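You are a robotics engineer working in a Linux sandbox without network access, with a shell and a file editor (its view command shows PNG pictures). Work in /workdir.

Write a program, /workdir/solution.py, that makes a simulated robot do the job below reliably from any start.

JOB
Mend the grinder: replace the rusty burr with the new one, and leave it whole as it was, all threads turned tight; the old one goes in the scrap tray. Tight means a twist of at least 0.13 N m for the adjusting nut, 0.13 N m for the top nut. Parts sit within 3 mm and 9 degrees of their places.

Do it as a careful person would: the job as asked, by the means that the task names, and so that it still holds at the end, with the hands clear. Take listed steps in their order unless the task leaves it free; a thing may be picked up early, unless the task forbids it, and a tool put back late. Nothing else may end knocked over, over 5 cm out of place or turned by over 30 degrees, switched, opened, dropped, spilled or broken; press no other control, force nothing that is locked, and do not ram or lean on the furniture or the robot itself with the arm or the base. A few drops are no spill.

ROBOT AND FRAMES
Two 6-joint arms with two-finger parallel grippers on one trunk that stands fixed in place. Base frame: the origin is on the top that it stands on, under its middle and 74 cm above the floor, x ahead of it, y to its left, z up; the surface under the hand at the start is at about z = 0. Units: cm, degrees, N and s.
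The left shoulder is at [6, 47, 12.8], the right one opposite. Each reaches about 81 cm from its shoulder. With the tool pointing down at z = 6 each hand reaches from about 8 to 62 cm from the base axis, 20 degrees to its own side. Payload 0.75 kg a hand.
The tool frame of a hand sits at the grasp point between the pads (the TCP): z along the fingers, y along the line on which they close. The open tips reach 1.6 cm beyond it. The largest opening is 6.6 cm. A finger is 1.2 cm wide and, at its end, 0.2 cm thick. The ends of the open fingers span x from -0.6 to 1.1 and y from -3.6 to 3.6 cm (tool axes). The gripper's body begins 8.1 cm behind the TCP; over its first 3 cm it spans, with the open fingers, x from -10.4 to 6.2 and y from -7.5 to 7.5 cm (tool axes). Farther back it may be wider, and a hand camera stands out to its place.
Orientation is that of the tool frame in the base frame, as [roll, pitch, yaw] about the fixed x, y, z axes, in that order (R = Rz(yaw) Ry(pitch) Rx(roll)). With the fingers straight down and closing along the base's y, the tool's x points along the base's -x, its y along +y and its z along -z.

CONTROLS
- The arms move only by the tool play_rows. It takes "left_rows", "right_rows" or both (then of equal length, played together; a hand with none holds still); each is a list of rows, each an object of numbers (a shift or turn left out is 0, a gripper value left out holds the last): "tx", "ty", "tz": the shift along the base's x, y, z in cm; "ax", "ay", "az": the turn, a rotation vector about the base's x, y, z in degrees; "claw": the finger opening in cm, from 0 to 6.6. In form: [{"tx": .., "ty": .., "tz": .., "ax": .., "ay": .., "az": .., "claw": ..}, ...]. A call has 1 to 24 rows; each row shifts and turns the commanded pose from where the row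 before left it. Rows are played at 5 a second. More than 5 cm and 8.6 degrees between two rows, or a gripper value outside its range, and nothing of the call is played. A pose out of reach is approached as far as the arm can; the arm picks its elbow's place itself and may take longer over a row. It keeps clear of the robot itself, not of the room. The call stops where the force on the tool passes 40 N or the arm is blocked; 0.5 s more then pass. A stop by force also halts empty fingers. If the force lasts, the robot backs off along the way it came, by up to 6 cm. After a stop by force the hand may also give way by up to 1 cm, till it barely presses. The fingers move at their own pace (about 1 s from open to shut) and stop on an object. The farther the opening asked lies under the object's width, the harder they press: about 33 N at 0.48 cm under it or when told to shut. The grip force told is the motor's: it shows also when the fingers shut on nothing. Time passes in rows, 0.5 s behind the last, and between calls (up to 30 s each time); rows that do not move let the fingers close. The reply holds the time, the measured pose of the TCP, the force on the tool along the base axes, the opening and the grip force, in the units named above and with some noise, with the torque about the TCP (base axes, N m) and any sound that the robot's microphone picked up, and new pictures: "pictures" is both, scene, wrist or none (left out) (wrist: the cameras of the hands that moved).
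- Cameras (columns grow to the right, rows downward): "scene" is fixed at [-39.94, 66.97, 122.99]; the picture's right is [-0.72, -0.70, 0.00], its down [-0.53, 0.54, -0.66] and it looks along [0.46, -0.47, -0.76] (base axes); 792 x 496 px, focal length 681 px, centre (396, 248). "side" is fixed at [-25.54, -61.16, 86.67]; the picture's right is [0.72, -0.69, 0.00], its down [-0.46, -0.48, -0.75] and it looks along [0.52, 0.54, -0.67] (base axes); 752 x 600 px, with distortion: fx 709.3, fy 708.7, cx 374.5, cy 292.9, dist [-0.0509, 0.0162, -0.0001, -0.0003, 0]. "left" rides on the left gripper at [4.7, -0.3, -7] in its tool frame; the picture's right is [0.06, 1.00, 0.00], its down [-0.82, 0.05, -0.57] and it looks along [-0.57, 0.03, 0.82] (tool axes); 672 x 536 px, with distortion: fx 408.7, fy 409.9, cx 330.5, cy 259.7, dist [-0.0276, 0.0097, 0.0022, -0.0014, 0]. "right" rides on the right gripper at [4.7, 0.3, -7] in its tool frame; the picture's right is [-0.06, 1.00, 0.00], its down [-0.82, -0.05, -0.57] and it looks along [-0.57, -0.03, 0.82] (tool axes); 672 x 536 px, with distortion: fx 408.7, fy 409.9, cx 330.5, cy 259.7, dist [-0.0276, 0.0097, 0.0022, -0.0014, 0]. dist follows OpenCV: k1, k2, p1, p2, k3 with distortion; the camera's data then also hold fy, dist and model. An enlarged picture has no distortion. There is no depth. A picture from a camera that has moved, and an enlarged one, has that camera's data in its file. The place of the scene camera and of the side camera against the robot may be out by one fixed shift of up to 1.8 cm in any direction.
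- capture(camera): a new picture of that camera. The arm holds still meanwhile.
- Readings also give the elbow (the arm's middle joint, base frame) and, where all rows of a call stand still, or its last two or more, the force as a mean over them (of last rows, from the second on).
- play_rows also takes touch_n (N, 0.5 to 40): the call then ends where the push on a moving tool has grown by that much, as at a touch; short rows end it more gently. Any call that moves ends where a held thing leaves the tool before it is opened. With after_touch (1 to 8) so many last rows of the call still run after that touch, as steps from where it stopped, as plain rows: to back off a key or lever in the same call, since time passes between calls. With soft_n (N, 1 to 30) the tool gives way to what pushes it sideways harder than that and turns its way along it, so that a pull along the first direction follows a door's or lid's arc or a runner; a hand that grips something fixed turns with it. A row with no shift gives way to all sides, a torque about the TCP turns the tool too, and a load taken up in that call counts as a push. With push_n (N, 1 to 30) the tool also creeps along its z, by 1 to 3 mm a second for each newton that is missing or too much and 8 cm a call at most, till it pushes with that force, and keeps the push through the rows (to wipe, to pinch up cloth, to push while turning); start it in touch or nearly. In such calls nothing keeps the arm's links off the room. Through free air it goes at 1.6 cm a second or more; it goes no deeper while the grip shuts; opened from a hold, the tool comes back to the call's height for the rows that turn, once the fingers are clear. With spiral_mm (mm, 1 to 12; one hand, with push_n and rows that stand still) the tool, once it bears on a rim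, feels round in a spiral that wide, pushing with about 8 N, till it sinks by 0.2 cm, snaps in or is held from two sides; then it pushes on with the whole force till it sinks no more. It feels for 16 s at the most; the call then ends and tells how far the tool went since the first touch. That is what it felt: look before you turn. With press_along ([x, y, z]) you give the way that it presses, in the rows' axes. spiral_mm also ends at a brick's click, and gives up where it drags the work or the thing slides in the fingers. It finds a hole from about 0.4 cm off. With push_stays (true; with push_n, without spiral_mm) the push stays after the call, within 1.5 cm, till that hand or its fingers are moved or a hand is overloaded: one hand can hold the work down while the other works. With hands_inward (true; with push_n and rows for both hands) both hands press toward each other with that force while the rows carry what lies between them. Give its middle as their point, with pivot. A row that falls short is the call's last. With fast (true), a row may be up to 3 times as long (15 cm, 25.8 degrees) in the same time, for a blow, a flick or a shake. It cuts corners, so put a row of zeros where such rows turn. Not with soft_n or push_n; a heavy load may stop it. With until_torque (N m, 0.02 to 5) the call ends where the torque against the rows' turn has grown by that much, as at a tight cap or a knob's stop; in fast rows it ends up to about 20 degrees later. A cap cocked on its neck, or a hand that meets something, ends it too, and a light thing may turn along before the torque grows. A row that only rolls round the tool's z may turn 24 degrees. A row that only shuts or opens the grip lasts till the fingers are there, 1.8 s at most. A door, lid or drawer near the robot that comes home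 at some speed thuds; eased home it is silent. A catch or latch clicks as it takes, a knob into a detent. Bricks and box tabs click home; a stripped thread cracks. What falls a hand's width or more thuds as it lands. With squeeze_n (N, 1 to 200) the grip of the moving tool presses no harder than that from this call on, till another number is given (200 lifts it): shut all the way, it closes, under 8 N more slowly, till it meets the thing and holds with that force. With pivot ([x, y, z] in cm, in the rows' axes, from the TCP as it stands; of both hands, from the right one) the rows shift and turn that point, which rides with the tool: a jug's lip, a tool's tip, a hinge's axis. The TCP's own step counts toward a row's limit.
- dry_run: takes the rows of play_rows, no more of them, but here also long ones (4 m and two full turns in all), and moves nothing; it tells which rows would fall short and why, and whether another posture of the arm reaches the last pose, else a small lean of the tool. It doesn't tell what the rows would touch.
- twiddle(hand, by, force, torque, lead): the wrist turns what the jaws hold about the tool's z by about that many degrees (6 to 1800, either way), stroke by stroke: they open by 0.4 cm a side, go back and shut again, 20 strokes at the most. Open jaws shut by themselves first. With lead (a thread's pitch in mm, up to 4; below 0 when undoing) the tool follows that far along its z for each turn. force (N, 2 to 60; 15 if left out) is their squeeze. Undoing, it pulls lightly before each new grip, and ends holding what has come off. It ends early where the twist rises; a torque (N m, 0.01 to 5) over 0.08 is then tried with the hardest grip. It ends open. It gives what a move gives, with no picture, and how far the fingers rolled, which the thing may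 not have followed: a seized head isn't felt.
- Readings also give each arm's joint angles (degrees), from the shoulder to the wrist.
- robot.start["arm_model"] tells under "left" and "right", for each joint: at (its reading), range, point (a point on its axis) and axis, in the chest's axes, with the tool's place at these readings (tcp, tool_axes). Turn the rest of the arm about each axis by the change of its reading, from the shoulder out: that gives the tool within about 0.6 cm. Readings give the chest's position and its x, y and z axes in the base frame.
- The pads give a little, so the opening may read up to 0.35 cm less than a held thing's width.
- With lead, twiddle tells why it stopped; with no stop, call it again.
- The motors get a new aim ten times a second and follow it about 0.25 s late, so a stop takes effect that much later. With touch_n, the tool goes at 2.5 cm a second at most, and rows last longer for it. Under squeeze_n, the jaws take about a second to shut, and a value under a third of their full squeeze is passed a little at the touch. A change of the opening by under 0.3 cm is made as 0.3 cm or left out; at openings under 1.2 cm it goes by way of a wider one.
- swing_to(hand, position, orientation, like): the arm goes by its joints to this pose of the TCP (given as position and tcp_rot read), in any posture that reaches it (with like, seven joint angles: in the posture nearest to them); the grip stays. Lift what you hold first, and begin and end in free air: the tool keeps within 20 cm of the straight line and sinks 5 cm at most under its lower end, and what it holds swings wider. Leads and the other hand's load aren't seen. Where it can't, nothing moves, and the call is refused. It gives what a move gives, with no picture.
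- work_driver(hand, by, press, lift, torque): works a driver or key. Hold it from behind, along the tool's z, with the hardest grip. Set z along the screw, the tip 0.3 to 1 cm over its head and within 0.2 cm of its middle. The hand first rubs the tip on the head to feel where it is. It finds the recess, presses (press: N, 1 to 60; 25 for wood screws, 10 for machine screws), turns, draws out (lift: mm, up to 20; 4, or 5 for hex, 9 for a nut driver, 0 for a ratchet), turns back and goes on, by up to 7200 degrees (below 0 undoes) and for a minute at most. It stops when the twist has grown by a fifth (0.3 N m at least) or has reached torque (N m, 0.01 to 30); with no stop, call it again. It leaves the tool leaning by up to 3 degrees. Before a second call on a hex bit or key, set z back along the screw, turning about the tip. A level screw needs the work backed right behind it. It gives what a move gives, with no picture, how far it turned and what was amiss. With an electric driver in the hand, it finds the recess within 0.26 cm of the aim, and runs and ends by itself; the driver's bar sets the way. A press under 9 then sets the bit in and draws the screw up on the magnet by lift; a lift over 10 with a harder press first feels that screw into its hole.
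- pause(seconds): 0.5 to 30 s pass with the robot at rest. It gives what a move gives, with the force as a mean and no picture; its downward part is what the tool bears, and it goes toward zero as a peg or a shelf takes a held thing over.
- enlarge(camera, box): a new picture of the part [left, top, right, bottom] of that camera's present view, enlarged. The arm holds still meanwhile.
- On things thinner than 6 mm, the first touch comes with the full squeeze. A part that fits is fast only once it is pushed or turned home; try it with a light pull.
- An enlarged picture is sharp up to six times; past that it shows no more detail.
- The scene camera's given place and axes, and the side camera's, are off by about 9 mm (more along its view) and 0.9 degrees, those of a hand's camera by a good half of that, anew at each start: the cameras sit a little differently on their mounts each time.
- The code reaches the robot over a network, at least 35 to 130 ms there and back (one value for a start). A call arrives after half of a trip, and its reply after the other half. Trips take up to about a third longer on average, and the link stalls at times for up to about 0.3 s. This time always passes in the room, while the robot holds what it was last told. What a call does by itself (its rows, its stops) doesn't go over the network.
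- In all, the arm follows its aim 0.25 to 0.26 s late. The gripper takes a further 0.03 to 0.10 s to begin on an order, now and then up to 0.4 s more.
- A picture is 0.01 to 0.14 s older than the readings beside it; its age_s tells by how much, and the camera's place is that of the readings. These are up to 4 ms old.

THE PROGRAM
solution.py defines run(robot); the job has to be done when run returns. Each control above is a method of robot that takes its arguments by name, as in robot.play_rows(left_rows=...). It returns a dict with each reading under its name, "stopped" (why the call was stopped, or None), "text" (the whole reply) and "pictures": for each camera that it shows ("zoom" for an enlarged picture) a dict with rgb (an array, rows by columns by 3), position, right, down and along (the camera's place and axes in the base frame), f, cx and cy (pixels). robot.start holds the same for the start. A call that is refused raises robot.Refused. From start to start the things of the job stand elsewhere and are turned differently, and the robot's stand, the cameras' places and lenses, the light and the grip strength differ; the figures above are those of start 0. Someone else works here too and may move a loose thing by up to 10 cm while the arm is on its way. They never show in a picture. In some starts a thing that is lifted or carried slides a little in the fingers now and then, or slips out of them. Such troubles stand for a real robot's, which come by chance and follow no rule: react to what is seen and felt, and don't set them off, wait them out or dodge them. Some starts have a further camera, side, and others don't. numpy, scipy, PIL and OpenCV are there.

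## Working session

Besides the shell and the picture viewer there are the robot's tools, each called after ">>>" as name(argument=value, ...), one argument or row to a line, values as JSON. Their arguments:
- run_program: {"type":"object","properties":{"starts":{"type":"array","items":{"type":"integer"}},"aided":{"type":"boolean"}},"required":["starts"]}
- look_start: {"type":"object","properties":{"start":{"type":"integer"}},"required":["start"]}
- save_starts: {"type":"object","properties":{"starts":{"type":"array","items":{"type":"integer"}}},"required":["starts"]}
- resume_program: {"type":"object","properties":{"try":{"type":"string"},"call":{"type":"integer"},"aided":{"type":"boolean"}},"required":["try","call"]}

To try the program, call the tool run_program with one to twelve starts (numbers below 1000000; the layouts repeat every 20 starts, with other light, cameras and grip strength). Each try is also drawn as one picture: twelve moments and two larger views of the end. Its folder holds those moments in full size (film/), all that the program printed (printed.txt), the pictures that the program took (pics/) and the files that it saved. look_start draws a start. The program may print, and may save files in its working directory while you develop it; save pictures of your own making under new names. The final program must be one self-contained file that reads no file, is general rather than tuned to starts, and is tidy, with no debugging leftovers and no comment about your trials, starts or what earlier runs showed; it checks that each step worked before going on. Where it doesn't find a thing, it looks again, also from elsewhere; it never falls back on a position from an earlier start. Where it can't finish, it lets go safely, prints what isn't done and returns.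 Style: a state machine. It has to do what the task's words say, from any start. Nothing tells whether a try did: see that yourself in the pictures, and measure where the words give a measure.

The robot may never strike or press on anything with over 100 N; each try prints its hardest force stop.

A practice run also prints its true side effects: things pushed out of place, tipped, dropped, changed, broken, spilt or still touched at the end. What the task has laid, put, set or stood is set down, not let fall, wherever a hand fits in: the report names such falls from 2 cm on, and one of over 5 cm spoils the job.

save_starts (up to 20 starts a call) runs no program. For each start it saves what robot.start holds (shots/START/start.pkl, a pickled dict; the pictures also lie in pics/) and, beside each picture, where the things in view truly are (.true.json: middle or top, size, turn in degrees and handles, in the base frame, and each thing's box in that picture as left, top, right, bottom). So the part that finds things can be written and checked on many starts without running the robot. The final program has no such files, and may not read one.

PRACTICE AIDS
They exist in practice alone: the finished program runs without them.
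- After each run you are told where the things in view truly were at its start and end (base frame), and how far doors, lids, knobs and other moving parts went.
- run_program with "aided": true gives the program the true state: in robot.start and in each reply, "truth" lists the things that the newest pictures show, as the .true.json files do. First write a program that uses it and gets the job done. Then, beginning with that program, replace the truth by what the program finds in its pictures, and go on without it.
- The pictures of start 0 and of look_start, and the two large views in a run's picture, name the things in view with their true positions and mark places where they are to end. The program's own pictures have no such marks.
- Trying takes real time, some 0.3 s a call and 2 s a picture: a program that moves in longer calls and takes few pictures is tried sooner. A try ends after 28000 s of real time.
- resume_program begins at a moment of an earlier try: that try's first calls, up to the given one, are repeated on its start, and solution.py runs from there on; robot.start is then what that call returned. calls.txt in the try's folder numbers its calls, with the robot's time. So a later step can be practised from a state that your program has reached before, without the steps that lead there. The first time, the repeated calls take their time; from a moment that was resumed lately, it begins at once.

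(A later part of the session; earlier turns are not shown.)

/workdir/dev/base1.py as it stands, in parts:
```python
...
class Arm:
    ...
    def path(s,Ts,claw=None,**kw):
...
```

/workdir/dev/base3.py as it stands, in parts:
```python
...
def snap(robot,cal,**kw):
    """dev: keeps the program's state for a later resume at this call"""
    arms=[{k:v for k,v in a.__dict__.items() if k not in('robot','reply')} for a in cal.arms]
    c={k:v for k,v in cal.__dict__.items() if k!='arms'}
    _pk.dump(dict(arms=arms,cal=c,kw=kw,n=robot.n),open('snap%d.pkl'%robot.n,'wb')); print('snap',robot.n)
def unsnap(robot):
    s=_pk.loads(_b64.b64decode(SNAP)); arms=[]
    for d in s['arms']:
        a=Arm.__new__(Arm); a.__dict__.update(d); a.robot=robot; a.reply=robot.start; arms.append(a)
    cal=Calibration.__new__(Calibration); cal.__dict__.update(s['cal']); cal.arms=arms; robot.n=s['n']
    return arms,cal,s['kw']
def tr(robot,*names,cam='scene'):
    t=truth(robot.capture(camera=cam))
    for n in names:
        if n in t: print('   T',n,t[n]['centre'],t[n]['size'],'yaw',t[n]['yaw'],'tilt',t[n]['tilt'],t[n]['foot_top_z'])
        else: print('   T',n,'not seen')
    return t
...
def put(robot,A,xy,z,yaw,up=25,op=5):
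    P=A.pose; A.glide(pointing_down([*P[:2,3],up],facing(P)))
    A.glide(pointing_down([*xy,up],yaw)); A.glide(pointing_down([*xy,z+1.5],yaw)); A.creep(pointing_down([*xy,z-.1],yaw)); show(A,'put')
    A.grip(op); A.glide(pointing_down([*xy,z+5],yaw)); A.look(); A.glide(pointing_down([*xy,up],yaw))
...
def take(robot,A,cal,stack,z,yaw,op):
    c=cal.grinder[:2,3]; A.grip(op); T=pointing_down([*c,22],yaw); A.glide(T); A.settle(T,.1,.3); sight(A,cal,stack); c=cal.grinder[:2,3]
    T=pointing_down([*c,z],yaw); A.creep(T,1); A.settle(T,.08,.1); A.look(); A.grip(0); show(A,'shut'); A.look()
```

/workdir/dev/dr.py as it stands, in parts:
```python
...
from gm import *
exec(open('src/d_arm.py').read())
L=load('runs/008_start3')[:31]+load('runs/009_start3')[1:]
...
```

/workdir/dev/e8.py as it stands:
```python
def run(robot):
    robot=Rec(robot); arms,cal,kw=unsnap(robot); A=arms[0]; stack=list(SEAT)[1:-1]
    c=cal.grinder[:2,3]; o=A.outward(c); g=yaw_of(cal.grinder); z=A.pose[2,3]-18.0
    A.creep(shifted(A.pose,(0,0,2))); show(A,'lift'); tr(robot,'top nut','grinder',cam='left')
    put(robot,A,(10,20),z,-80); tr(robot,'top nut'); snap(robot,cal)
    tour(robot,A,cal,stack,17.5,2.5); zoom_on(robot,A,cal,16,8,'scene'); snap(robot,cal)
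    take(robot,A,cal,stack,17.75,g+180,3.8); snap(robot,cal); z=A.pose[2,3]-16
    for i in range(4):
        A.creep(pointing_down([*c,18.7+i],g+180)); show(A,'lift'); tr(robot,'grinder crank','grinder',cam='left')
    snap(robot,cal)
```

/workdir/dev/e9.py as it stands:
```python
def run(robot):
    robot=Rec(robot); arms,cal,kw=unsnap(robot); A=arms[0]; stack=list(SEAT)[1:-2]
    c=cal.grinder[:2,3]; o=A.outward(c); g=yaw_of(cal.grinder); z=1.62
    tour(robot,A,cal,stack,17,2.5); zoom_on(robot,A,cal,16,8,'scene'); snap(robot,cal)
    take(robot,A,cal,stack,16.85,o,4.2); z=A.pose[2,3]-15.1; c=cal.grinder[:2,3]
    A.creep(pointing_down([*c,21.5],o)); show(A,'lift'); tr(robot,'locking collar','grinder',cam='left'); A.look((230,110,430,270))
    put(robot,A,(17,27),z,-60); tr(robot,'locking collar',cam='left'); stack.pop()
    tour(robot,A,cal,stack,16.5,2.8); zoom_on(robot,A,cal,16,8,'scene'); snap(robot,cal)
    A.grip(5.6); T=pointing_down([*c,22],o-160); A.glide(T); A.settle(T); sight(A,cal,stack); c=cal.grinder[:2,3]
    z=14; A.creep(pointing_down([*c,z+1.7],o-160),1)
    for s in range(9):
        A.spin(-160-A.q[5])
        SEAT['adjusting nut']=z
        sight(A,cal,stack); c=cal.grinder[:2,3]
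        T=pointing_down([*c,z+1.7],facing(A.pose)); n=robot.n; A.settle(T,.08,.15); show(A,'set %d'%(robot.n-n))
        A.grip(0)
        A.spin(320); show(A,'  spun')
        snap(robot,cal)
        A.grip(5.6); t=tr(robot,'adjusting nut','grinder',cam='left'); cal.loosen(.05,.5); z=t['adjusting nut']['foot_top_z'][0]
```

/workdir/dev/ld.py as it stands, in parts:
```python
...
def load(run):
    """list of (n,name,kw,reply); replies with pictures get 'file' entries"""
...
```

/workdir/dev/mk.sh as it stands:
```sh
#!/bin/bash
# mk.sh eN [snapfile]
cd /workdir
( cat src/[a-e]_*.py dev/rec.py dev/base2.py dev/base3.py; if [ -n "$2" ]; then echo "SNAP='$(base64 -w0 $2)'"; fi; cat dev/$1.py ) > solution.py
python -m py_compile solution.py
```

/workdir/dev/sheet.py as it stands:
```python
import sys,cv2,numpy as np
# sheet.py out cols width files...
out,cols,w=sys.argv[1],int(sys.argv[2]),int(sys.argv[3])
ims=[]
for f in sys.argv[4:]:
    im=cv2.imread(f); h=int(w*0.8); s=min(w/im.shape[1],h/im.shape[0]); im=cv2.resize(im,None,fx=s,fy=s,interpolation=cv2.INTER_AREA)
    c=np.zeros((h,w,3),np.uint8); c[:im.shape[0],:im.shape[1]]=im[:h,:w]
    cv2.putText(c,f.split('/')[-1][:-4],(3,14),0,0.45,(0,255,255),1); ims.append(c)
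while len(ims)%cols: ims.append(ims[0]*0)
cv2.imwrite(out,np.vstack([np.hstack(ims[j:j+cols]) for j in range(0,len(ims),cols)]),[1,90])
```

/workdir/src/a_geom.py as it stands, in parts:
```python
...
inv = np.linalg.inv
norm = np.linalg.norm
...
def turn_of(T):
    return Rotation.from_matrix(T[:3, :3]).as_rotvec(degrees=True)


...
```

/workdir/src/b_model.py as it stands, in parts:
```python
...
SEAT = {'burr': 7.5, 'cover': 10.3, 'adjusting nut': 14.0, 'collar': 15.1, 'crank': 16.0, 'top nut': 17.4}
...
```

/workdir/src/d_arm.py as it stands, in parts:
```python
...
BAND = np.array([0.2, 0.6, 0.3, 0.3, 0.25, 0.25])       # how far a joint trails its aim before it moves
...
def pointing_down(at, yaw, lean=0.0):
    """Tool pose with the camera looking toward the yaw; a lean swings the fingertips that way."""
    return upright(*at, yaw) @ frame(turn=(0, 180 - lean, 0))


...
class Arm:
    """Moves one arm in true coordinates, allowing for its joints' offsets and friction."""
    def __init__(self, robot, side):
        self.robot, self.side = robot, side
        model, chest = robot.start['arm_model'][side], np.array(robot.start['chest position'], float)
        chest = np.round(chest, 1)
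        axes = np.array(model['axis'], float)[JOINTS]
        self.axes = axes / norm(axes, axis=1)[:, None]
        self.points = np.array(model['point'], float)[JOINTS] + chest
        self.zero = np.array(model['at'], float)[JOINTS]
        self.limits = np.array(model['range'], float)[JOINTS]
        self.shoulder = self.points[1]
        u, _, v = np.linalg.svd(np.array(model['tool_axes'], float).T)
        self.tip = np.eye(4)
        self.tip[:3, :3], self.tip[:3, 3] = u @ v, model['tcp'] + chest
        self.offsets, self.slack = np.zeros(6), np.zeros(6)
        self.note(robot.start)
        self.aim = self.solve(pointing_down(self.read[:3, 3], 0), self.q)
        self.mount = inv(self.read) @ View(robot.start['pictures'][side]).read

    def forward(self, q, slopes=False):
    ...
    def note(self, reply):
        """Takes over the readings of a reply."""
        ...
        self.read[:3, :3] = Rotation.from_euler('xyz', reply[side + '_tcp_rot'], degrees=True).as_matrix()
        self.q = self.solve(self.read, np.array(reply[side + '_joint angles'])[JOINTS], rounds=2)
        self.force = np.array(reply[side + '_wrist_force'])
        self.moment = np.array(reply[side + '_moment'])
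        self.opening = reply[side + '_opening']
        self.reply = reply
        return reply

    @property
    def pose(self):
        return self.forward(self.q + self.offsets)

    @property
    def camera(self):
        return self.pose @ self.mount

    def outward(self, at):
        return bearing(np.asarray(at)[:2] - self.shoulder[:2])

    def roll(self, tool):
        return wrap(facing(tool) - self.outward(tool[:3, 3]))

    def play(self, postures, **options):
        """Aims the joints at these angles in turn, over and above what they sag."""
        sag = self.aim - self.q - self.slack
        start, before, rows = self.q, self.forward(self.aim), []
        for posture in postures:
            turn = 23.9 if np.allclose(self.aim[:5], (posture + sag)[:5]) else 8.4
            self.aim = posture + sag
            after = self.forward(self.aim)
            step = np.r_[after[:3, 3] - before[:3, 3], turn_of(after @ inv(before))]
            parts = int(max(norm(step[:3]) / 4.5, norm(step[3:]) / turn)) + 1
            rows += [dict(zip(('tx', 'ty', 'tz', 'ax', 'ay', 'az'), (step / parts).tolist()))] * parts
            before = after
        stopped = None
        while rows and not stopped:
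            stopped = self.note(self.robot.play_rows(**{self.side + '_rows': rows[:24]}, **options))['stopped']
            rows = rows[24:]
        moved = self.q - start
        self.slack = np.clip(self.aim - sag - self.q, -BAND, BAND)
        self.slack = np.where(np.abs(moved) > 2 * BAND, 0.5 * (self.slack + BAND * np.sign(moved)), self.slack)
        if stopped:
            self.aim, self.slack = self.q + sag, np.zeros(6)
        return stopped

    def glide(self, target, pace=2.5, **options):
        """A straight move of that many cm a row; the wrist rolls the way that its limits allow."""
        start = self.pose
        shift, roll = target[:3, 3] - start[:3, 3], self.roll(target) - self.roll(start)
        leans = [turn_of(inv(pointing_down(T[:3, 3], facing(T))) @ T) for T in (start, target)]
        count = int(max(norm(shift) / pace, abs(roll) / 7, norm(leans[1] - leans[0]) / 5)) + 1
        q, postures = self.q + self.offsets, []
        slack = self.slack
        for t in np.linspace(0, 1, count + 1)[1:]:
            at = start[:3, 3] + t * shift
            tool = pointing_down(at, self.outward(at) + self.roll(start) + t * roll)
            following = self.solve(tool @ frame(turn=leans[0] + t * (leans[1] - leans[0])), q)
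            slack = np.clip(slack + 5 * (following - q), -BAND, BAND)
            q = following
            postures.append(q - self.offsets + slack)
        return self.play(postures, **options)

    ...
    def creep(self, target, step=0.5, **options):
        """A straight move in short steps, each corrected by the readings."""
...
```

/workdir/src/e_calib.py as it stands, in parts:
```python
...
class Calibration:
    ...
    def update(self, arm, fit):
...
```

```bash
cd /workdir && python - <<'EOF'
import sys; sys.path.insert(0,'dev')
from ld import *
L=load('runs/014_start3')
for n,name,kw,r in L[:45]:
    if name=='play_rows': print(n,name,len(kw.get('left_rows',[])),r.get('left_position'),r.get('left_tcp_rot'),r.get('left_joint angles'),(r.get('stopped') or '')[:60], [l for l in r['text'].split('\n') if not l.startswith(('left','right','chest','time'))][:2])
EOF
```

```text
192 play_rows 1 [30.66, 29.48, 25.44] [-179.4, 3.4, -161.9] [37.0, -12.2, 0.0, 98.4, -2.4, 91.4, 55.0]  []
193 play_rows 18 [21.37, 17.92, 21.97] [-162.4, -18.5, 118.6] [53.2, 6.7, 0.0, 86.9, 15.5, 106.6, -3.6]  []
194 play_rows 6 [23.3, 16.66, 24.7] [-178.1, 4.0, 107.1] [58.7, -4.1, 0.0, 91.3, 2.9, 89.4, -14.3]  []
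197 play_rows 1 [22.88, 16.04, 25.12] [177.1, 3.9, 107.2] [62.6, -4.0, 0.0, 90.4, -2.2, 89.3, -10.1]  []
198 play_rows 11 [20.54, 10.32, 26.06] [-164.8, 36.1, 177.0] [83.6, -9.2, 0.0, 102.5, -34.2, 66.6, 83.7]  []
199 play_rows 8 [22.03, 11.75, 23.16] [-171.5, -7.8, 170.1] [59.7, 3.9, 0.0, 85.3, 11.4, 89.3, 50.3]  []
202 play_rows 3 [20.19, 11.16, 24.74] [-178.7, 4.9, 172.8] [70.3, 2.8, 0.0, 83.1, -3.7, 90.7, 62.9]  []
203 play_rows 20 [25.03, 12.13, 24.15] [-150.8, -18.2, 99.2] [52.7, 26.9, 0.0, 55.7, 21.6, 125.0, -15.3]  []
204 play_rows 13 [25.16, 11.98, 24.2] [-151.0, -17.4, 98.5] [52.7, 27.1, 0.0, 55.0, 21.4, 125.0, -16.2]  []
207 play_rows 8 [24.54, 8.92, 35.21] [179.1, 3.2, 88.0] [63.7, 20.5, 0.0, 36.5, 0.9, 119.8, -27.9]  []
210 play_rows 1 [24.64, 8.89, 35.55] [178.2, 4.0, 88.2] [63.8, 20.0, 0.0, 36.5, 0.3, 119.1, -27.9]  []
211 play_rows 6 [22.28, 10.75, 18.3] [-172.1, 9.3, 79.2] [59.8, 6.3, 0.0, 91.7, 12.2, 80.5, -43.5]  []
212 play_rows 5 [25.82, 8.04, 27.03] [-172.7, 42.4, 100.3] [51.8, -7.0, 0.0, 100.0, 31.1, 55.2, -41.4]  []
213 play_rows 6 [22.88, 5.76, 37.22] [118.9, 78.7, 62.0] [76.6, -19.5, 0.0, 117.0, -94.7, 20.1, 87.1]  []
214 play_rows 19 [17.01, 14.85, 17.74] [-129.5, -53.4, 123.3] [47.5, 21.9, 0.0, 94.1, 47.9, 113.5, 16.3] stopped in row 19 (left hand): the force on the tool passed  ['stops so far: 1, the hardest at 49 N', 'stopped in row 19 (left hand): the force on the tool passed its limit at 49 N (the readings are from after the stop); the commanded pose is now the measured one']
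215 play_rows 8 [11.7, 9.64, 20.24] [-159.4, 1.2, 121.9] [71.1, -0.8, 0.0, 98.4, 20.3, 77.3, 9.1]  ['stops so far: 1, the hardest at 49 N']
216 play_rows 3 [18.6, 13.72, 19.95] [-169.2, -1.2, 135.2] [63.3, -2.2, 0.0, 98.8, 10.7, 81.3, 17.2]  ['stops so far: 1, the hardest at 49 N']
217 play_rows 2 [18.88, 14.51, 16.69] [-161.0, -2.7, 137.4] [57.6, -2.8, 0.0, 107.3, 19.8, 74.0, 10.2]  ['stops so far: 1, the hardest at 49 N']
218 play_rows 2 [10.94, 13.57, 14.19] [-156.7, 5.5, 149.7] [73.9, -13.4, 0.0, 124.7, 17.2, 49.8, 33.5]  ['stops so far: 1, the hardest at 49 N']
219 play_rows 8 [8.34, 13.34, 12.12] [-127.8, 11.2, 168.0] [79.5, -21.4, 0.0, 150.1, 94.8, 11.2, -27.4]  ['stops so far: 1, the hardest at 49 N']
220 play_rows 18 [8.79, 15.61, 13.45] [-120.1, 13.3, 177.0] [84.2, -29.1, 0.0, 157.7, 173.4, 9.5, -99.4]  ['stops so far: 1, the hardest at 49 N']
221 play_rows 15 [8.79, 15.61, 13.45] [-120.1, 13.2, 177.1] [84.2, -29.1, 0.0, 157.7, 173.4, 9.5, -99.3]  ['stops so far: 1, the hardest at 49 N']
222 play_rows 21 [8.74, 15.32, 13.19] [-118.7, 15.4, 176.1] [84.3, -27.3, 0.0, 158.5, 174.8, 13.7, -103.0]  ['stops so far: 1, the hardest at 49 N']
223 play_rows 15 [9.28, 15.45, 13.35] [-123.3, 14.8, 174.9] [82.3, -28.6, 0.0, 155.6, 149.9, 5.6, -79.3]  ['stops so far: 1, the hardest at 49 N']
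225 play_rows 24 [29.72, 9.69, 17.99] [-76.8, 64.6, 119.0] [36.4, 46.9, 0.0, 68.6, 78.1, 125.3, -92.7]  ['stops so far: 1, the hardest at 49 N']
226 play_rows 22 [29.75, 9.66, 18.0] [-76.7, 64.8, 119.2] [36.4, 47.0, 0.0, 68.4, 78.2, 125.3, -92.8]  ['stops so far: 1, the hardest at 49 N']
227 play_rows 24 [29.74, 9.67, 17.97] [-76.5, 65.0, 119.3] [36.4, 47.0, 0.0, 68.5, 78.2, 125.3, -93.0]  ['stops so far: 1, the hardest at 49 N']
228 play_rows 22 [29.68, 9.79, 17.76] [-78.1, 64.6, 117.5] [36.4, 47.0, 0.0, 68.5, 77.4, 125.2, -93.0]  ['stops so far: 1, the hardest at 49 N']
229 play_rows 18 [29.85, 9.72, 17.7] [-80.9, 64.3, 114.7] [36.4, 47.2, 0.0, 67.4, 76.6, 125.2, -92.2]  ['stops so far: 1, the hardest at 49 N']
230 play_rows 13 [30.11, 9.49, 17.78] [-81.6, 64.5, 114.1] [36.4, 47.8, 0.0, 65.9, 76.9, 125.2, -91.4]  ['stops so far: 1, the hardest at 49 N']
231 play_rows 8 [15.83, -7.87, 31.12] [-69.4, 54.6, 118.0] [60.4, 62.6, 0.0, 16.4, 105.6, 105.6, -41.4]  ['stops so far: 1, the hardest at 49 N']
232 play_rows 9 [15.9, -8.06, 30.57] [-70.0, 53.8, 117.7] [60.4, 62.6, 0.0, 17.4, 105.2, 105.5, -41.5]  ['stops so far: 1, the hardest at 49 N']
233 play_rows 12 [8.55, 4.15, 27.45] [-88.7, 44.2, 80.5] [64.5, 35.4, 0.0, 67.4, 81.9, 125.1, -59.4]  ['stops so far: 1, the hardest at 49 N']
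234 play_rows 13 [8.51, 4.54, 27.39] [-89.9, 43.2, 79.6] [64.3, 34.6, 0.0, 68.4, 80.7, 125.1, -59.2]  ['stops so far: 1, the hardest at 49 N']
235 play_rows 17 [8.19, 5.63, 29.05] [-108.6, 35.2, 66.3] [65.3, 30.3, 0.0, 62.5, 69.3, 125.1, -51.2]  ['stops so far: 1, the hardest at 49 N']
```

```bash
cd /workdir && python - <<'EOF'
import pickle,glob,numpy as np,sys
sys.path.insert(0,'dev')
from ld import *
np.set_printoptions(precision=2,suppress=True,linewidth=170)
for f in sorted(glob.glob('runs/01[1-4]_start3/snap*.pkl'),key=lambda f:int(f.split('snap')[1][:-4])):
    a=pickle.load(open(f,'rb'))['arms'][0]; print(f,a['aim']-a['q'],a['slack'])
for run in('012','013'):
  L=load(f'runs/{run}_start3')
  for n,name,kw,r in L[:(70 if run=='012' else 14)]:
    if name=='play_rows': print(n,len(kw.get('left_rows',[])),r.get('left_position'),r.get('left_tcp_rot'),r.get('left_joint angles'),r['left_wrist_force'],(r.get('stopped') or '')[:60])
EOF
```

```text
runs/011_start3/snap28.pkl [-0.15 -0.56  0.1   0.2  -0.47  0.56] [-0.11  0.14 -0.07  0.12  0.23  0.25]
runs/011_start3/snap35.pkl [-0.12 -0.53  0.04  0.18 -0.53  0.71] [-0.12  0.11 -0.02  0.12  0.03  0.25]
runs/011_start3/snap42.pkl [-0.09 -0.57  0.11  0.12 -0.68  0.75] [-0.18  0.09  0.01  0.15 -0.06  0.25]
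runs/011_start3/snap51.pkl [-0.17 -0.66  0.13  0.06 -0.76  0.32] [-0.01 -0.06  0.2   0.01 -0.2   0.2 ]
runs/011_start3/snap59.pkl [-0.06 -0.58  0.12 -0.01 -0.54  0.37] [ 0.1   0.19 -0.17 -0.28  0.21  0.25]
runs/011_start3/snap66.pkl [-0.12 -0.5   0.04  0.18 -0.51  0.41] [ 0.05  0.27 -0.25 -0.04  0.25  0.16]
runs/011_start3/snap75.pkl [-0.17 -0.6   0.14  0.06 -0.82  0.26] [-0.08  0.05  0.07 -0.15 -0.1   0.16]
runs/011_start3/snap83.pkl [ 0.05 -0.68  0.    0.08 -0.64  0.65] [ 0.08  0.11 -0.15 -0.12  0.25  0.25]
runs/011_start3/snap91.pkl [ 0.09 -0.45 -0.14  0.17 -0.72  0.43] [ 0.2   0.09  0.19 -0.14 -0.16  0.25]
runs/011_start3/snap99.pkl [-0.06 -0.63 -0.21  0.12 -0.53  0.08] [ 0.06  0.02 -0.01 -0.19  0.1   0.18]
runs/012_start3/snap117.pkl [ 0.06 -0.07 -0.71  0.23 -0.16 -0.07] [ 0.12 -0.3  -0.3   0.18  0.25  0.11]
runs/012_start3/snap135.pkl [ 14.35   3.67  -4.98 -32.43   2.56 -36.19] [0.   0.   0.   0.   0.   0.25]
runs/012_start3/snap165.pkl [ -9.47  18.36 -29.99  23.82  29.31 -59.37] [ 0.07 -0.6  -0.07 -0.11  0.07 -0.1 ]
runs/012_start3/snap181.pkl [ -9.12  21.03 -34.23  25.18  30.56 -54.73] [ 0.2   0.6  -0.3   0.3   0.15  0.25]
runs/013_start3/snap191.pkl [  6.97  23.33 -27.84  -8.74  32.6  -50.06] [-0.2   0.   -0.3   0.    0.   -0.25]
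runs/014_start3/snap209.pkl [  11.74  -13.18   29.57  -57.34  -47.94 -151.41] [ 0.   -0.6   0.   -0.3  -0.25  0.  ]
100 2 [27.3, 10.37, 20.47] [-177.7, -1.8, -80.6] [60.6, 10.9, 0.0, 80.5, -1.5, 86.1, 160.0] [-1.9, 3.7, -2.5] 
101 2 [27.28, 10.39, 20.78] [-177.8, -1.7, -80.6] [60.6, 10.9, 0.0, 79.9, -1.5, 86.8, 160.0] [-1.7, 2.7, -3.3] 
102 2 [27.31, 10.33, 21.2] [-177.7, -1.9, -80.5] [60.6, 10.9, 0.0, 79.1, -1.5, 87.5, 160.0] [-1.3, 2.9, -2.3] 
103 2 [27.29, 10.36, 21.59] [-177.7, -1.8, -80.5] [60.6, 10.9, 0.0, 78.3, -1.5, 88.3, 160.0] [-1.4, 2.0, -3.2] 
104 2 [27.29, 10.34, 22.19] [-177.7, -1.9, -80.5] [60.5, 10.9, 0.0, 77.2, -1.5, 89.3, 160.0] [-1.2, 2.8, -3.2] 
106 2 [27.36, 10.23, 25.01] [-177.5, -1.6, -80.4] [60.7, 11.8, 0.0, 70.5, -1.8, 95.3, 160.1] [-2.5, 3.9, -3.4] 
107 24 [9.82, 19.62, 25.34] [178.1, 2.7, 94.7] [83.3, -17.3, 0.0, 103.4, -1.8, 91.2, -2.0] [0.2, -3.6, 2.1] 
108 9 [9.78, 19.52, 3.51] [178.6, 2.4, 93.9] [83.1, -3.3, 0.0, 134.2, -1.7, 46.7, -1.9] [0.6, -2.1, 1.6] 
109 2 [9.82, 19.39, 3.14] [178.6, 2.3, 94.0] [83.1, -2.5, 0.0, 134.2, -1.7, 46.0, -1.8] [0.1, 0.1, 1.8] 
110 2 [9.7, 19.44, 2.55] [178.7, 1.9, 93.8] [83.3, -1.5, 0.0, 134.5, -1.8, 45.2, -1.7] [-0.2, 0.0, 1.1] 
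111 2 [9.76, 19.37, 2.2] [178.9, 2.2, 93.7] [83.0, -1.0, 0.0, 134.8, -1.4, 44.1, -2.4] [0.4, -1.1, 2.0] 
112 2 [9.77, 19.4, 2.02] [178.8, 2.4, 94.3] [83.0, -0.9, 0.0, 135.1, -1.5, 43.4, -1.6] [-1.1, 1.5, 14.0] 
113 1 [9.78, 19.49, 1.8] [178.9, 2.1, 94.3] [83.0, -0.5, 0.0, 135.2, -1.5, 43.1, -1.7] [0.0, -1.1, 1.9] 
114 3 [9.94, 19.41, 6.93] [178.3, 2.5, 93.2] [83.0, -7.7, 0.0, 131.0, -1.9, 54.2, -2.8] [1.1, -0.5, -2.5] 
116 8 [9.93, 19.35, 24.93] [178.1, 2.7, 95.0] [83.2, -16.9, 0.0, 103.8, -1.8, 90.4, -1.8] [0.1, 1.4, -2.6] 
118 1 [9.86, 19.2, 24.79] [178.4, 1.5, 95.0] [83.2, -15.8, 0.0, 103.0, -1.5, 91.3, -1.9] [0.6, 2.8, -3.1] 
119 6 [23.23, 18.05, 23.22] [177.9, 1.6, 115.4] [60.4, -5.5, 0.0, 95.6, -2.0, 88.2, -4.1] [-1.3, 2.1, -1.1] 
120 1 [22.85, 17.88, 21.64] [178.4, 2.2, 115.5] [60.8, -5.9, 0.0, 99.0, -1.4, 84.5, -3.7] [1.6, -3.8, 1.7] 
123 2 [22.73, 17.94, 24.71] [178.2, 2.1, 115.6] [61.0, -6.0, 0.0, 93.3, -1.7, 90.5, -3.5] [0.3, -0.9, -1.6] 
124 10 [22.12, 10.26, 26.66] [-178.7, 3.0, 175.8] [67.4, 7.1, 0.0, 73.7, -2.1, 96.7, 62.8] [-1.1, 4.8, -2.7] 
125 1 [22.19, 10.21, 24.83] [-178.4, 2.8, 175.8] [67.1, 6.6, 0.0, 77.9, -1.7, 92.8, 62.7] [2.2, -4.9, 2.9] 
128 1 [22.13, 10.36, 25.03] [-178.7, 2.6, 175.8] [67.1, 6.6, 0.0, 77.4, -1.7, 93.6, 62.7] [-2.4, 3.5, -2.9] 
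129 18 [24.24, 7.42, 25.25] [178.5, -20.8, 86.6] [69.7, 32.4, 0.0, 40.2, -11.9, 125.4, -29.4] [-2.4, 7.1, -3.7] 
130 5 [24.24, 7.35, 25.13] [178.4, -22.0, 83.4] [70.3, 32.8, 0.0, 40.0, -13.6, 125.6, -32.8] [-0.9, 4.7, -1.7] 
133 5 [29.08, 11.25, 23.43] [177.9, 8.9, 98.5] [56.3, 6.8, 0.0, 80.8, 1.8, 83.5, -25.1] [2.8, -4.5, 1.5] 
136 1 [29.01, 11.26, 23.31] [177.9, 9.4, 98.6] [56.3, 6.4, 0.0, 81.6, 2.1, 82.7, -25.1] [2.3, -4.6, 2.4] 
137 22 [27.07, 10.55, 23.62] [-119.1, 22.1, -94.4] [85.0, 8.4, 0.0, 99.1, -63.7, 84.3, 171.7] [0.6, 3.2, -0.8] 
138 8 [27.37, 7.56, 31.6] [-144.9, -21.4, -129.0] [59.6, -7.2, 0.0, 90.5, 5.3, 56.6, 116.0] [-0.9, 1.9, -1.1] 
139 6 [27.17, 12.67, 23.35] [179.9, 2.2, -120.7] [59.2, 9.4, 0.0, 77.0, -1.8, 94.8, 118.3] [-2.8, 3.3, -3.4] 
140 2 [27.06, 10.37, 21.24] [-179.2, 6.5, -109.3] [62.6, 15.1, 0.0, 73.2, -5.2, 95.5, 132.8] [-1.7, 3.9, -3.5] 
141 2 [27.69, 9.76, 22.54] [-176.5, -0.7, -107.9] [60.6, 12.0, 0.0, 74.9, -1.8, 90.0, 132.6] [3.8, -5.2, 2.2] 
142 1 [27.25, 9.97, 22.46] [-176.9, -1.3, -109.1] [60.6, 11.1, 0.0, 76.5, -1.1, 89.2, 131.5] [2.2, -4.4, 2.5] 
143 1 [27.21, 10.19, 22.17] [-177.2, -0.8, -110.0] [60.6, 11.0, 0.0, 77.1, -1.2, 89.2, 130.6] [2.5, -5.4, 1.6] 
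144 1 [27.28, 10.5, 22.05] [-176.9, -0.1, -109.9] [60.7, 10.7, 0.0, 77.8, -1.9, 89.1, 130.7] [2.7, -4.0, 1.9] 
146 2 [27.29, 10.17, 21.39] [-176.9, -0.1, -109.4] [60.9, 11.3, 0.0, 78.2, -1.9, 88.1, 131.5] [0.4, -0.6, 1.1] 
147 2 [27.31, 10.1, 20.56] [-176.8, -0.3, -109.4] [60.9, 11.3, 0.0, 79.8, -1.9, 86.3, 131.5] [1.4, -3.1, 1.1] 
148 2 [27.24, 10.04, 19.65] [-177.0, -0.8, -109.2] [60.7, 11.3, 0.0, 81.5, -1.4, 84.4, 131.6] [0.9, -3.8, 1.1] 
149 2 [27.33, 10.08, 19.08] [-177.3, -1.2, -109.2] [60.4, 11.3, 0.0, 82.6, -0.8, 83.3, 131.2] [0.9, -2.5, 1.8] 
150 2 [27.23, 10.18, 18.11] [-177.2, -0.9, -109.2] [60.6, 11.3, 0.0, 84.4, -1.1, 81.6, 131.5] [-0.3, 0.1, 1.8] 
151 1 [27.18, 10.34, 17.72] [-177.3, -0.4, -109.9] [60.7, 11.3, 0.0, 85.2, -1.5, 81.2, 130.9] [-0.3, -0.5, 2.3] 
152 1 [27.45, 10.39, 17.71] [-177.1, -0.5, -109.8] [60.3, 11.3, 0.0, 85.2, -1.5, 80.9, 130.7] [1.0, -3.2, 1.5] 
153 1 [27.43, 10.37, 17.69] [-177.1, -0.6, -110.0] [60.3, 11.3, 0.0, 85.2, -1.4, 80.9, 130.5] [1.8, -3.9, 2.0] 
154 1 [27.21, 10.33, 17.72] [-177.3, -0.6, -110.2] [60.6, 11.3, 0.0, 85.2, -1.3, 81.0, 130.5] [2.0, -3.8, -0.6] 
155 1 [27.15, 10.49, 17.74] [-177.6, -0.4, -110.7] [60.5, 11.2, 0.0, 85.2, -1.2, 81.5, 129.9] [2.0, -2.9, -2.7] 
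156 1 [27.04, 10.45, 17.81] [-177.2, 0.2, -110.0] [61.0, 11.1, 0.0, 85.2, -2.0, 81.6, 131.2] [0.2, 0.2, -1.4] 
157 1 [27.21, 10.55, 17.79] [-177.2, 0.2, -110.5] [60.7, 11.2, 0.0, 85.2, -2.0, 81.6, 130.5] [-2.2, 3.5, -1.8] 
158 1 [27.21, 10.43, 17.8] [-177.0, 0.1, -110.4] [60.8, 11.2, 0.0, 85.1, -2.0, 81.4, 130.6] [-0.3, 0.4, 0.0] 
159 1 [27.22, 10.4, 18.04] [-176.8, 0.0, -110.3] [60.9, 11.1, 0.0, 84.9, -2.0, 81.6, 130.8] [1.3, -2.3, -1.4] 
160 1 [27.28, 10.45, 18.03] [-176.8, -0.1, -110.3] [60.7, 11.1, 0.0, 84.9, -2.0, 81.5, 130.6] [-0.3, 1.9, 0.7] 
161 1 [27.25, 10.37, 17.78] [-177.1, 0.1, -110.2] [60.8, 11.4, 0.0, 84.9, -2.0, 81.5, 130.8] [-1.1, 3.6, -1.8] 
162 1 [27.21, 10.35, 17.78] [-177.1, 0.0, -110.2] [60.8, 11.4, 0.0, 84.9, -1.9, 81.5, 130.8] [1.1, -2.5, -1.0] 
164 1 [27.22, 10.33, 17.79] [-177.0, 0.2, -110.1] [60.9, 11.4, 0.0, 84.9, -2.1, 81.5, 131.0] [2.6, -2.7, -0.9] 
166 2 [27.3, 10.33, 18.18] [-176.6, -0.5, -110.3] [60.7, 10.9, 0.0, 84.9, -1.8, 81.2, 130.6] [1.4, -4.4, -1.3] 
167 2 [27.24, 10.36, 18.37] [-176.9, -0.6, -111.0] [60.6, 10.9, 0.0, 84.5, -1.5, 81.8, 129.7] [-2.3, 2.3, -3.0] 
168 2 [27.21, 10.36, 18.83] [-177.3, -0.5, -110.6] [60.5, 11.0, 0.0, 83.5, -1.3, 83.1, 130.1] [-1.4, -0.6, -5.6] 
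182 2 [27.2, 11.48, 24.38] [-176.7, 0.1, -113.3] [60.2, 9.0, 0.0, 75.5, -2.0, 92.8, 126.7] [0.8, -0.1, -4.2] 
183 12 [34.06, 28.45, 30.42] [-148.6, -18.1, -163.1] [13.2, -9.1, 0.0, 92.9, 35.8, 93.3, 38.3] [-1.1, -0.1, -0.6] 
184 12 [35.4, 23.75, 2.32] [-172.8, 10.4, -171.1] [39.9, 9.0, 0.0, 121.9, -4.9, 36.9, 51.7] [0.7, -0.4, 1.9] 
185 2 [33.13, 29.34, 3.55] [-179.9, 2.3, -166.3] [34.1, 4.6, 0.0, 124.0, -2.1, 49.8, 49.1] [3.2, -1.8, -2.1] 
186 2 [32.71, 29.34, 1.65] [-179.0, 2.5, -167.5] [34.2, 6.2, 0.0, 126.6, -1.6, 44.8, 47.7] [-4.1, 2.2, 21.9] 
187 1 [32.93, 28.33, 1.75] [-177.2, 3.5, -168.1] [35.1, 6.1, 0.0, 126.5, -0.9, 43.0, 47.5] [3.9, -5.9, 10.4] 
188 3 [31.83, 30.73, 8.09] [178.3, 3.5, -163.9] [34.7, -3.2, 0.0, 123.4, -4.4, 59.0, 53.0] [-1.3, 0.7, -2.4] 
190 7 [30.59, 29.86, 26.2] [-178.7, 1.1, -161.5] [34.9, -12.1, 0.0, 96.8, 0.0, 93.7, 53.4] [-2.3, 1.7, -1.7] 
192 1 [30.64, 29.46, 25.47] [-179.3, 3.4, -161.9] [37.0, -12.3, 0.0, 98.4, -2.3, 91.4, 54.9] [2.3, -2.6, 1.6] 
193 18 [21.37, 17.96, 21.94] [-162.4, -18.6, 118.6] [53.2, 6.7, 0.0, 86.9, 15.5, 106.7, -3.5] [-2.7, 3.7, -2.0] 
194 6 [23.24, 16.61, 24.75] [-178.3, 4.3, 107.1] [58.9, -4.3, 0.0, 91.4, 2.7, 89.2, -14.2] [3.5, -4.0, 1.8] 
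```

```bash
cd /workdir && python - <<'EOF'
s=open('src/d_arm.py').read()
a=s.index("    def play(self"); b=s.index("    def glide(")
s=s[:a]+'''    @property
    def slack(self):
        """Where in its friction band each joint is aimed."""
        return np.clip(self.aim - self.q - self.sag, -BAND, BAND)

    def play(self, postures, free=True, **options):
        """Aims the joints at these angles in turn, over and above their sag, which moves in free air reveal."""
        start, before, rows = self.q, self.forward(self.aim), []
        for posture in postures:
            turn = 23.9 if np.allclose(self.aim[:5], (posture + self.sag)[:5]) else 8.4
            self.aim = posture + self.sag
            after = self.forward(self.aim)
            step = np.r_[after[:3, 3] - before[:3, 3], turn_of(after @ inv(before))]
            parts = int(max(norm(step[:3]) / 4.5, norm(step[3:]) / turn)) + 1
            rows += [dict(zip(('tx', 'ty', 'tz', 'ax', 'ay', 'az'), (step / parts).tolist()))] * parts
            before = after
        stopped = None
        while rows and not stopped:
            stopped = self.note(self.robot.play_rows(**{self.side + '_rows': rows[:24]}, **options))['stopped']
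            rows = rows[24:]
        if stopped or np.abs(self.aim - self.q).max() > 6:
            self.aim = self.q
        elif free:
            moved = self.q - start
            slack = np.where(np.abs(moved) > 2 * BAND, 0.5 * (self.slack + BAND * np.sign(moved)), self.slack)
            self.sag = np.clip(self.aim - self.q - slack, -2, 2)
        return stopped

'''+s[b:]
s=s.replace("self.offsets, self.slack = np.zeros(6), np.zeros(6)","self.offsets, self.sag = np.zeros(6), np.zeros(6)")
open('src/d_arm.py','w').write(s)
s=open('dev/base3.py').read()
s=s.replace("a=Arm.__new__(Arm); a.__dict__.update(d);","a=Arm.__new__(Arm); d.setdefault('sag',d['aim']-d['q']-d.pop('slack',0)); a.__dict__.update(d);")
s=s.replace("A.creep(pointing_down([*xy,z-.1],yaw)); show","A.creep(pointing_down([*xy,z],yaw),free=False); show")
open('dev/base3.py','w').write(s)
s=open('dev/e9.py').read()
s=s.replace("stack=list(SEAT)[1:-2]","stack=list(SEAT)[1:-1]").replace("z=1.62\n","""z=1.62
    A.glide(pointing_down([*c,25],g+180))
    take(robot,A,cal,stack,17.75,g+180,3.8); z=A.pose[2,3]-16; A.creep(pointing_down([*c,21.5],g+180)); stack.pop()
    put(robot,A,(32,30),z,20); tr(robot,'grinder crank',cam='left'); snap(robot,cal)
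""")
open('dev/e9.py','w').write(s)
EOF
dev/mk.sh e9 runs/012_start3/snap117.pkl
```

```text
(no output)
```

>>> resume_program(
  try="runs/012_start3",
  call=117,
  aided=true,
)

```text
start 3: the program ran to its end; ended at 441 s after 270 calls; force stops 0; side effects: none; picture: runs/015_start3/film.png
truly, at the start (base frame, cm): grinder middle [27.2, 11.2, 9.3], turned -105.0 degrees; burr middle [12.9, -10.0, 1.8], turned -121.0 degrees; hopper cover middle [27.5, 11.1, 12.2], turned -105.0 degrees; locking collar middle [27.5, 11.1, 15.5], turned -105.0 degrees; grinder crank middle [26.4, 7.0, 17.9], turned -105.0 degrees; adjusting nut middle [27.5, 11.1, 14.6], turned -105.0 degrees; top nut middle [27.5, 11.1, 18.4], turned -105.0 degrees; boxmill scrap top [30.6, -9.0, 0.4], turned -120.0 degrees; leaflet middle [53.7, 23.5, 13.3], turned -108.0 degrees; scrap tray middle [30.6, -9.0, 1.1], turned -120.0 degrees
truly, at the end (base frame, cm): grinder middle [26.5, 11.1, 9.3], turned -109.0 degrees; burr middle [12.9, -10.0, 1.8], turned -121.0 degrees; hopper cover middle [26.8, 11.1, 12.2], turned -109.0 degrees; locking collar middle [17.4, 27.3, 0.5], turned -106.0 degrees; grinder crank middle [28.3, 28.5, 2.0], turned -159.0 degrees; adjusting nut middle [26.8, 11.0, 15.6], turned 158.0 degrees; top nut middle [10.3, 20.5, 1.0], turned 27.0 degrees; boxmill scrap top [30.6, -9.0, 0.4], turned -120.0 degrees; scrap tray middle [30.6, -9.0, 1.1], turned -120.0 degrees; leaflet middle [53.7, 23.5, 13.3], turned -108.0 degrees
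  27.23   11.12 -105.41] [-1.54  0.42 -0.01  1.82  2.09  4.27]
set 12 t 358.5 p [27.18 11.4  16.33] face 144.4 tilt 0.8 F [ 0.  -1.6 -1.4] M [-0.05  0.02 -0.02] w 5.61 0.0 
  spun t 363.6 p [26.56 11.13 16.63] face 103.1 tilt 1.2 F [ 0.2 -0.2 -6.7] M [-0.13 -0.12 -0.04] w 4.11 29.9 
snap 315
   T adjusting nut [26.9, 11.0, 15.3] [4.2, 4.2, 1.1] yaw -42.0 tilt 0 [14.7, 15.8]
   T grinder [26.6, 11.1, 9.3] [13.6, 14.2, 18.6] yaw -109.0 tilt 0 [0.0, 18.6]
sight 0.33 284 [ 0.06 -0.08  0.01 -0.2   0.08 -0.41] [  27.16   11.1  -105.65] [-1.56  0.42 -0.    1.82  2.04  4.28]
set 12 t 377.9 p [27.01 11.24 16.47] face 144.3 tilt 0.4 F [-2.3  3.2 -1.1] M [-0.06 -0.07 -0.02] w 5.61 0.1 
  spun t 383.0 p [26.73 11.13 16.64] face 103.4 tilt 0.7 F [ 1.7 -2.5 -3.9] M [-0.19 -0.25 -0.03] w 4.01 27.9 
snap 333
   T adjusting nut [26.8, 11.0, 15.4] [4.2, 4.2, 1.1] yaw -90.0 tilt 0 [14.9, 16.0]
   T grinder [26.6, 11.1, 9.3] [13.6, 14.2, 18.6] yaw -109.0 tilt 0 [0.0, 18.6]
sight 0.31 268 [ 0.02 -0.09 -0.   -0.05  0.17 -0.95] [  27.1    11.1  -106.44] [-1.58  0.42 -0.01  1.83  2.    4.28]
set 10 t 395.9 p [27.04 11.15 16.72] face 144.6 tilt 0.3 F [ 1.3 -1.7  1.2] M [-0.04  0.   -0.01] w 5.61 0.0 
  spun t 401.2 p [26.69 11.   16.85] face 103.6 tilt 1.0 F [ 1.6 -2.9 -3.2] M [-0.16 -0.17 -0.01] w 4.11 30.0 
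snap 349
   T adjusting nut [26.8, 11.0, 15.6] [4.2, 4.2, 1.1] yaw -133.0 tilt 0 [15.0, 16.1]
   T grinder [26.6, 11.1, 9.3] [13.6, 14.2, 18.6] yaw -109.0 tilt 0 [0.0, 18.6]
sight 0.34 267 [ 0.04 -0.04 -0.   -0.12  0.07 -0.82] [  27.06   11.08 -107.04] [-1.59  0.41 -0.01  1.83  1.98  4.28]
set 12 t 415.5 p [27.02 11.2  16.74] face 144.2 tilt 0.5 F [ 0.2 -1.1  1. ] M [-0.01 -0.02  0.05] w 5.61 0.1 
  spun t 420.6 p [26.71 11.04 16.95] face 103.8 tilt 1.0 F [ 2.2 -3.2 -2. ] M [-0.13 -0.1  -0.04] w 4.01 28.4 
snap 367
   T adjusting nut [26.8, 11.0, 15.6] [4.2, 4.2, 1.1] yaw -179.0 tilt 0 [15.1, 16.2]
   T grinder [26.6, 11.1, 9.3] [13.6, 14.2, 18.6] yaw -109.0 tilt 0 [0.0, 18.6]
sight 0.38 264 [ 0.09 -0.1   0.06  0.09  0.3  -1.18] [  26.96   11.04 -108.13] [-1.63  0.43 -0.01  1.89  1.92  4.28]
set 12 t 434.8 p [26.9  11.18 16.82] face 143.8 tilt 0.5 F [-1.   0.7  0. ] M [0.08 0.04 0.03] w 5.61 0.0 
  spun t 439.9 p [26.65 11.16 17.02] face 104.0 tilt 1.5 F [-1.2  1.  -3.3] M [-0.07 -0.01  0.02] w 4.01 28.3 
snap 385
   T adjusting nut [26.8, 11.0, 15.6] [4.2, 4.2, 1.1] yaw 158.0 tilt 0 [15.1, 16.2]
   T grinder [26.5, 11.1, 9.3] [13.6, 14.2, 18.6] yaw -109.0 tilt 0 [0.0, 18.6]
```

```bash
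cd /workdir && grep -vE "T grinder \[" runs/015_start3/printed.txt | cut -c1-150 | head -48;  python dev/sheet.py v/a.jpg 3 600 $(ls runs/015_start3/pics/*zoom.png | tail -5) $(ls runs/015_start3/pics/*left.png | tail -1)
```

```text
sight 0.91 281 [-0.06 -0.05 -0.    0.03 -0.05  0.15] [  27.38   11.18 -104.37] [-1.5   0.53 -0.51  1.81  2.39  3.88]
shut t 167.4 p [27.38 11.26 17.64] face 75.0 tilt 0.4 F [-0.9 -1.2  2.3] M [0.08 0.06 0.02] w 2.48 30.0 
put t 185.8 p [32.03 30.07  1.67] face 20.1 tilt 0.2 F [-1.9  1.1  2. ] M [ 0.03  0.22 -0.03] w 2.48 29.7 
   T grinder crank [28.3, 28.5, 2.0] [11.1, 2.6, 3.9] yaw -159.0 tilt 0 [0.0, 3.9]
snap 150
sight 0.91 280 [ 0.07  0.05  0.02  0.01 -0.13 -0.01] [  27.37   11.19 -104.3 ] [-1.49  0.47 -0.38  1.77  2.41  3.98]
sight 0.93 305 [-0.05  0.01  0.04 -0.05  0.08  0.14] [  27.38   11.17 -104.22] [-1.45  0.55 -0.42  1.79  2.34  4.02]
sight 0.85 337 [ 0.    0.02 -0.06  0.06  0.05  0.05] [  27.36   11.18 -104.16] [-1.43  0.47 -0.39  1.81  2.37  4.07]
snap 168
sight 0.90 335 [-0.   -0.   -0.03  0.07  0.09  0.01] [  27.35   11.19 -104.13] [-1.44  0.43 -0.39  1.84  2.38  4.08]
shut t 219.9 p [27.28 11.22 16.62] face -59.0 tilt 0.3 F [-0.3  0.4  0.5] M [-0.01  0.03  0.05] w 4.01 29.9 
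lift t 221.0 p [27.24 11.28 17.01] face -59.0 tilt 0.6 F [ 0.8 -0.4 -2.2] M [ 0.01  0.02 -0.02] w 2.72 29.9 stopped in row 2 (left hand): the held thi
   T locking collar [27.5, 11.2, 15.6] [2.8, 2.8, 0.9] yaw -105.0 tilt 0 [15.1, 16.0]
put t 231.1 p [16.94 27.13  1.65] face -60.3 tilt 0.1 F [-4.5  7.6 30.2] M [ 0.3   0.38 -0.09] w 2.69 30.0 
   T locking collar [17.4, 27.3, 0.5] [2.8, 2.8, 0.9] yaw -106.0 tilt 0 [0.0, 0.9]
sight 0.91 261 [ 0.04  0.01  0.07 -0.03 -0.18 -0.08] [  27.34   11.2  -104.03] [-1.43  0.43 -0.28  1.8   2.38  4.22]
sight 0.94 279 [-0.02  0.   -0.02 -0.09  0.14  0.08] [  27.34   11.2  -104.02] [-1.42  0.4  -0.29  1.8   2.34  4.21]
sight 0.92 284 [ 0.01 -0.02 -0.08  0.03  0.19  0.  ] [  27.33   11.21 -104.01] [-1.44  0.32 -0.28  1.83  2.34  4.22]
snap 213
sight 0.91 275 [ 0.01 -0.    0.05 -0.04 -0.1  -0.02] [  27.33   11.21 -103.99] [-1.44  0.36 -0.28  1.8   2.35  4.25]
sight 0.79 271 [ 0.06  0.01  0.01 -0.07  0.02 -0.  ] [  27.33   11.21 -103.98] [-1.47  0.32 -0.18  1.79  2.31  4.25]
set 12 t 286.4 p [27.25 11.38 15.72] face 145.0 tilt 0.6 F [ 1.2 -3.  -0.6] M [-0.06 -0.1   0.01] w 5.58 0.0 
  spun t 291.5 p [26.95 11.51 15.9 ] face 104.5 tilt 0.9 F [ 0.6 -1.5 -5.7] M [ 0.16 -0.02 -0.04] w 4.01 27.5 
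snap 251
   T adjusting nut [27.2, 11.1, 14.7] [4.2, 4.2, 1.1] yaw -151.0 tilt 0 [14.2, 15.3]
sight 0.39 265 [ 0.08 -0.06  0.15  0.09  0.22 -0.97] [  27.27   11.19 -104.72] [-1.51  0.38 -0.11  1.81  2.24  4.28]
set 12 t 305.8 p [27.19 11.28 15.99] face 145.6 tilt 0.6 F [ 2.7 -3.6 -0.2] M [-0.01 -0.08 -0.02] w 5.61 0.0 
  spun t 311.1 p [26.8  11.23 16.19] face 104.9 tilt 0.2 F [-0.1 -1.   0.3] M [-0.11 -0.29 -0.04] w 4.11 29.9 
snap 269
   T adjusting nut [27.0, 11.0, 14.8] [4.2, 4.2, 1.1] yaw 111.0 tilt 0 [14.3, 15.4]
sight 0.36 277 [ 0.05  0.01  0.08 -0.21  0.11  0.2 ] [  27.26   11.16 -104.56] [-1.52  0.41 -0.05  1.81  2.18  4.27]
set 12 t 325.7 p [27.18 11.32 15.98] face 145.5 tilt 0.5 F [ 0.8 -1.5  1. ] M [0.08 0.   0.01] w 5.61 0.0 
  spun t 331.0 p [26.69 11.06 16.14] face 104.8 tilt 0.6 F [ 2.7 -4.3  0.2] M [-0.01 -0.12 -0.01] w 4.11 29.6 
snap 287
   T adjusting nut [26.8, 10.9, 15.0] [4.2, 4.2, 1.1] yaw 43.0 tilt 0 [14.4, 15.5]
sight 0.27 276 [ 0.04  0.02  0.08 -0.25  0.18 -0.49] [  27.27   11.13 -104.88] [-1.52  0.44 -0.    1.82  2.11  4.27]
set 4 t 338.9 p [27.25 11.21 16.17] face 144.6 tilt 0.5 F [ 0.2 -0.7 -1.4] M [-0.1  -0.07 -0.04] w 5.64 0.1 
  spun t 344.3 p [26.67 10.88 16.31] face 104.3 tilt 1.3 F [0.9 0.5 0.3] M [-0.18 -0.22 -0.05] w 4.01 30.1 
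snap 297
   T adjusting nut [26.8, 10.9, 15.1] [4.2, 4.2, 1.1] yaw -2.0 tilt 0 [14.6, 15.7]
sight 0.32 276 [ 0.03 -0.05 -0.02 -0.13  0.14 -0.61] [  27.23   11.12 -105.41] [-1.54  0.42 -0.01  1.82  2.09  4.27]
set 12 t 358.5 p [27.18 11.4  16.33] face 144.4 tilt 0.8 F [ 0.  -1.6 -1.4] M [-0.05  0.02 -0.02] w 5.61 0.0 
  spun t 363.6 p [26.56 11.13 16.63] face 103.1 tilt 1.2 F [ 0.2 -0.2 -6.7] M [-0.13 -0.12 -0.04] w 4.11 29.9 
snap 315
   T adjusting nut [26.9, 11.0, 15.3] [4.2, 4.2, 1.1] yaw -42.0 tilt 0 [14.7, 15.8]
sight 0.33 284 [ 0.06 -0.08  0.01 -0.2   0.08 -0.41] [  27.16   11.1  -105.65] [-1.56  0.42 -0.    1.82  2.04  4.28]
set 12 t 377.9 p [27.01 11.24 16.47] face 144.3 tilt 0.4 F [-2.3  3.2 -1.1] M [-0.06 -0.07 -0.02] w 5.61 0.1 
  spun t 383.0 p [26.73 11.13 16.64] face 103.4 tilt 0.7 F [ 1.7 -2.5 -3.9] M [-0.19 -0.25 -0.03] w 4.01 27.9 
```

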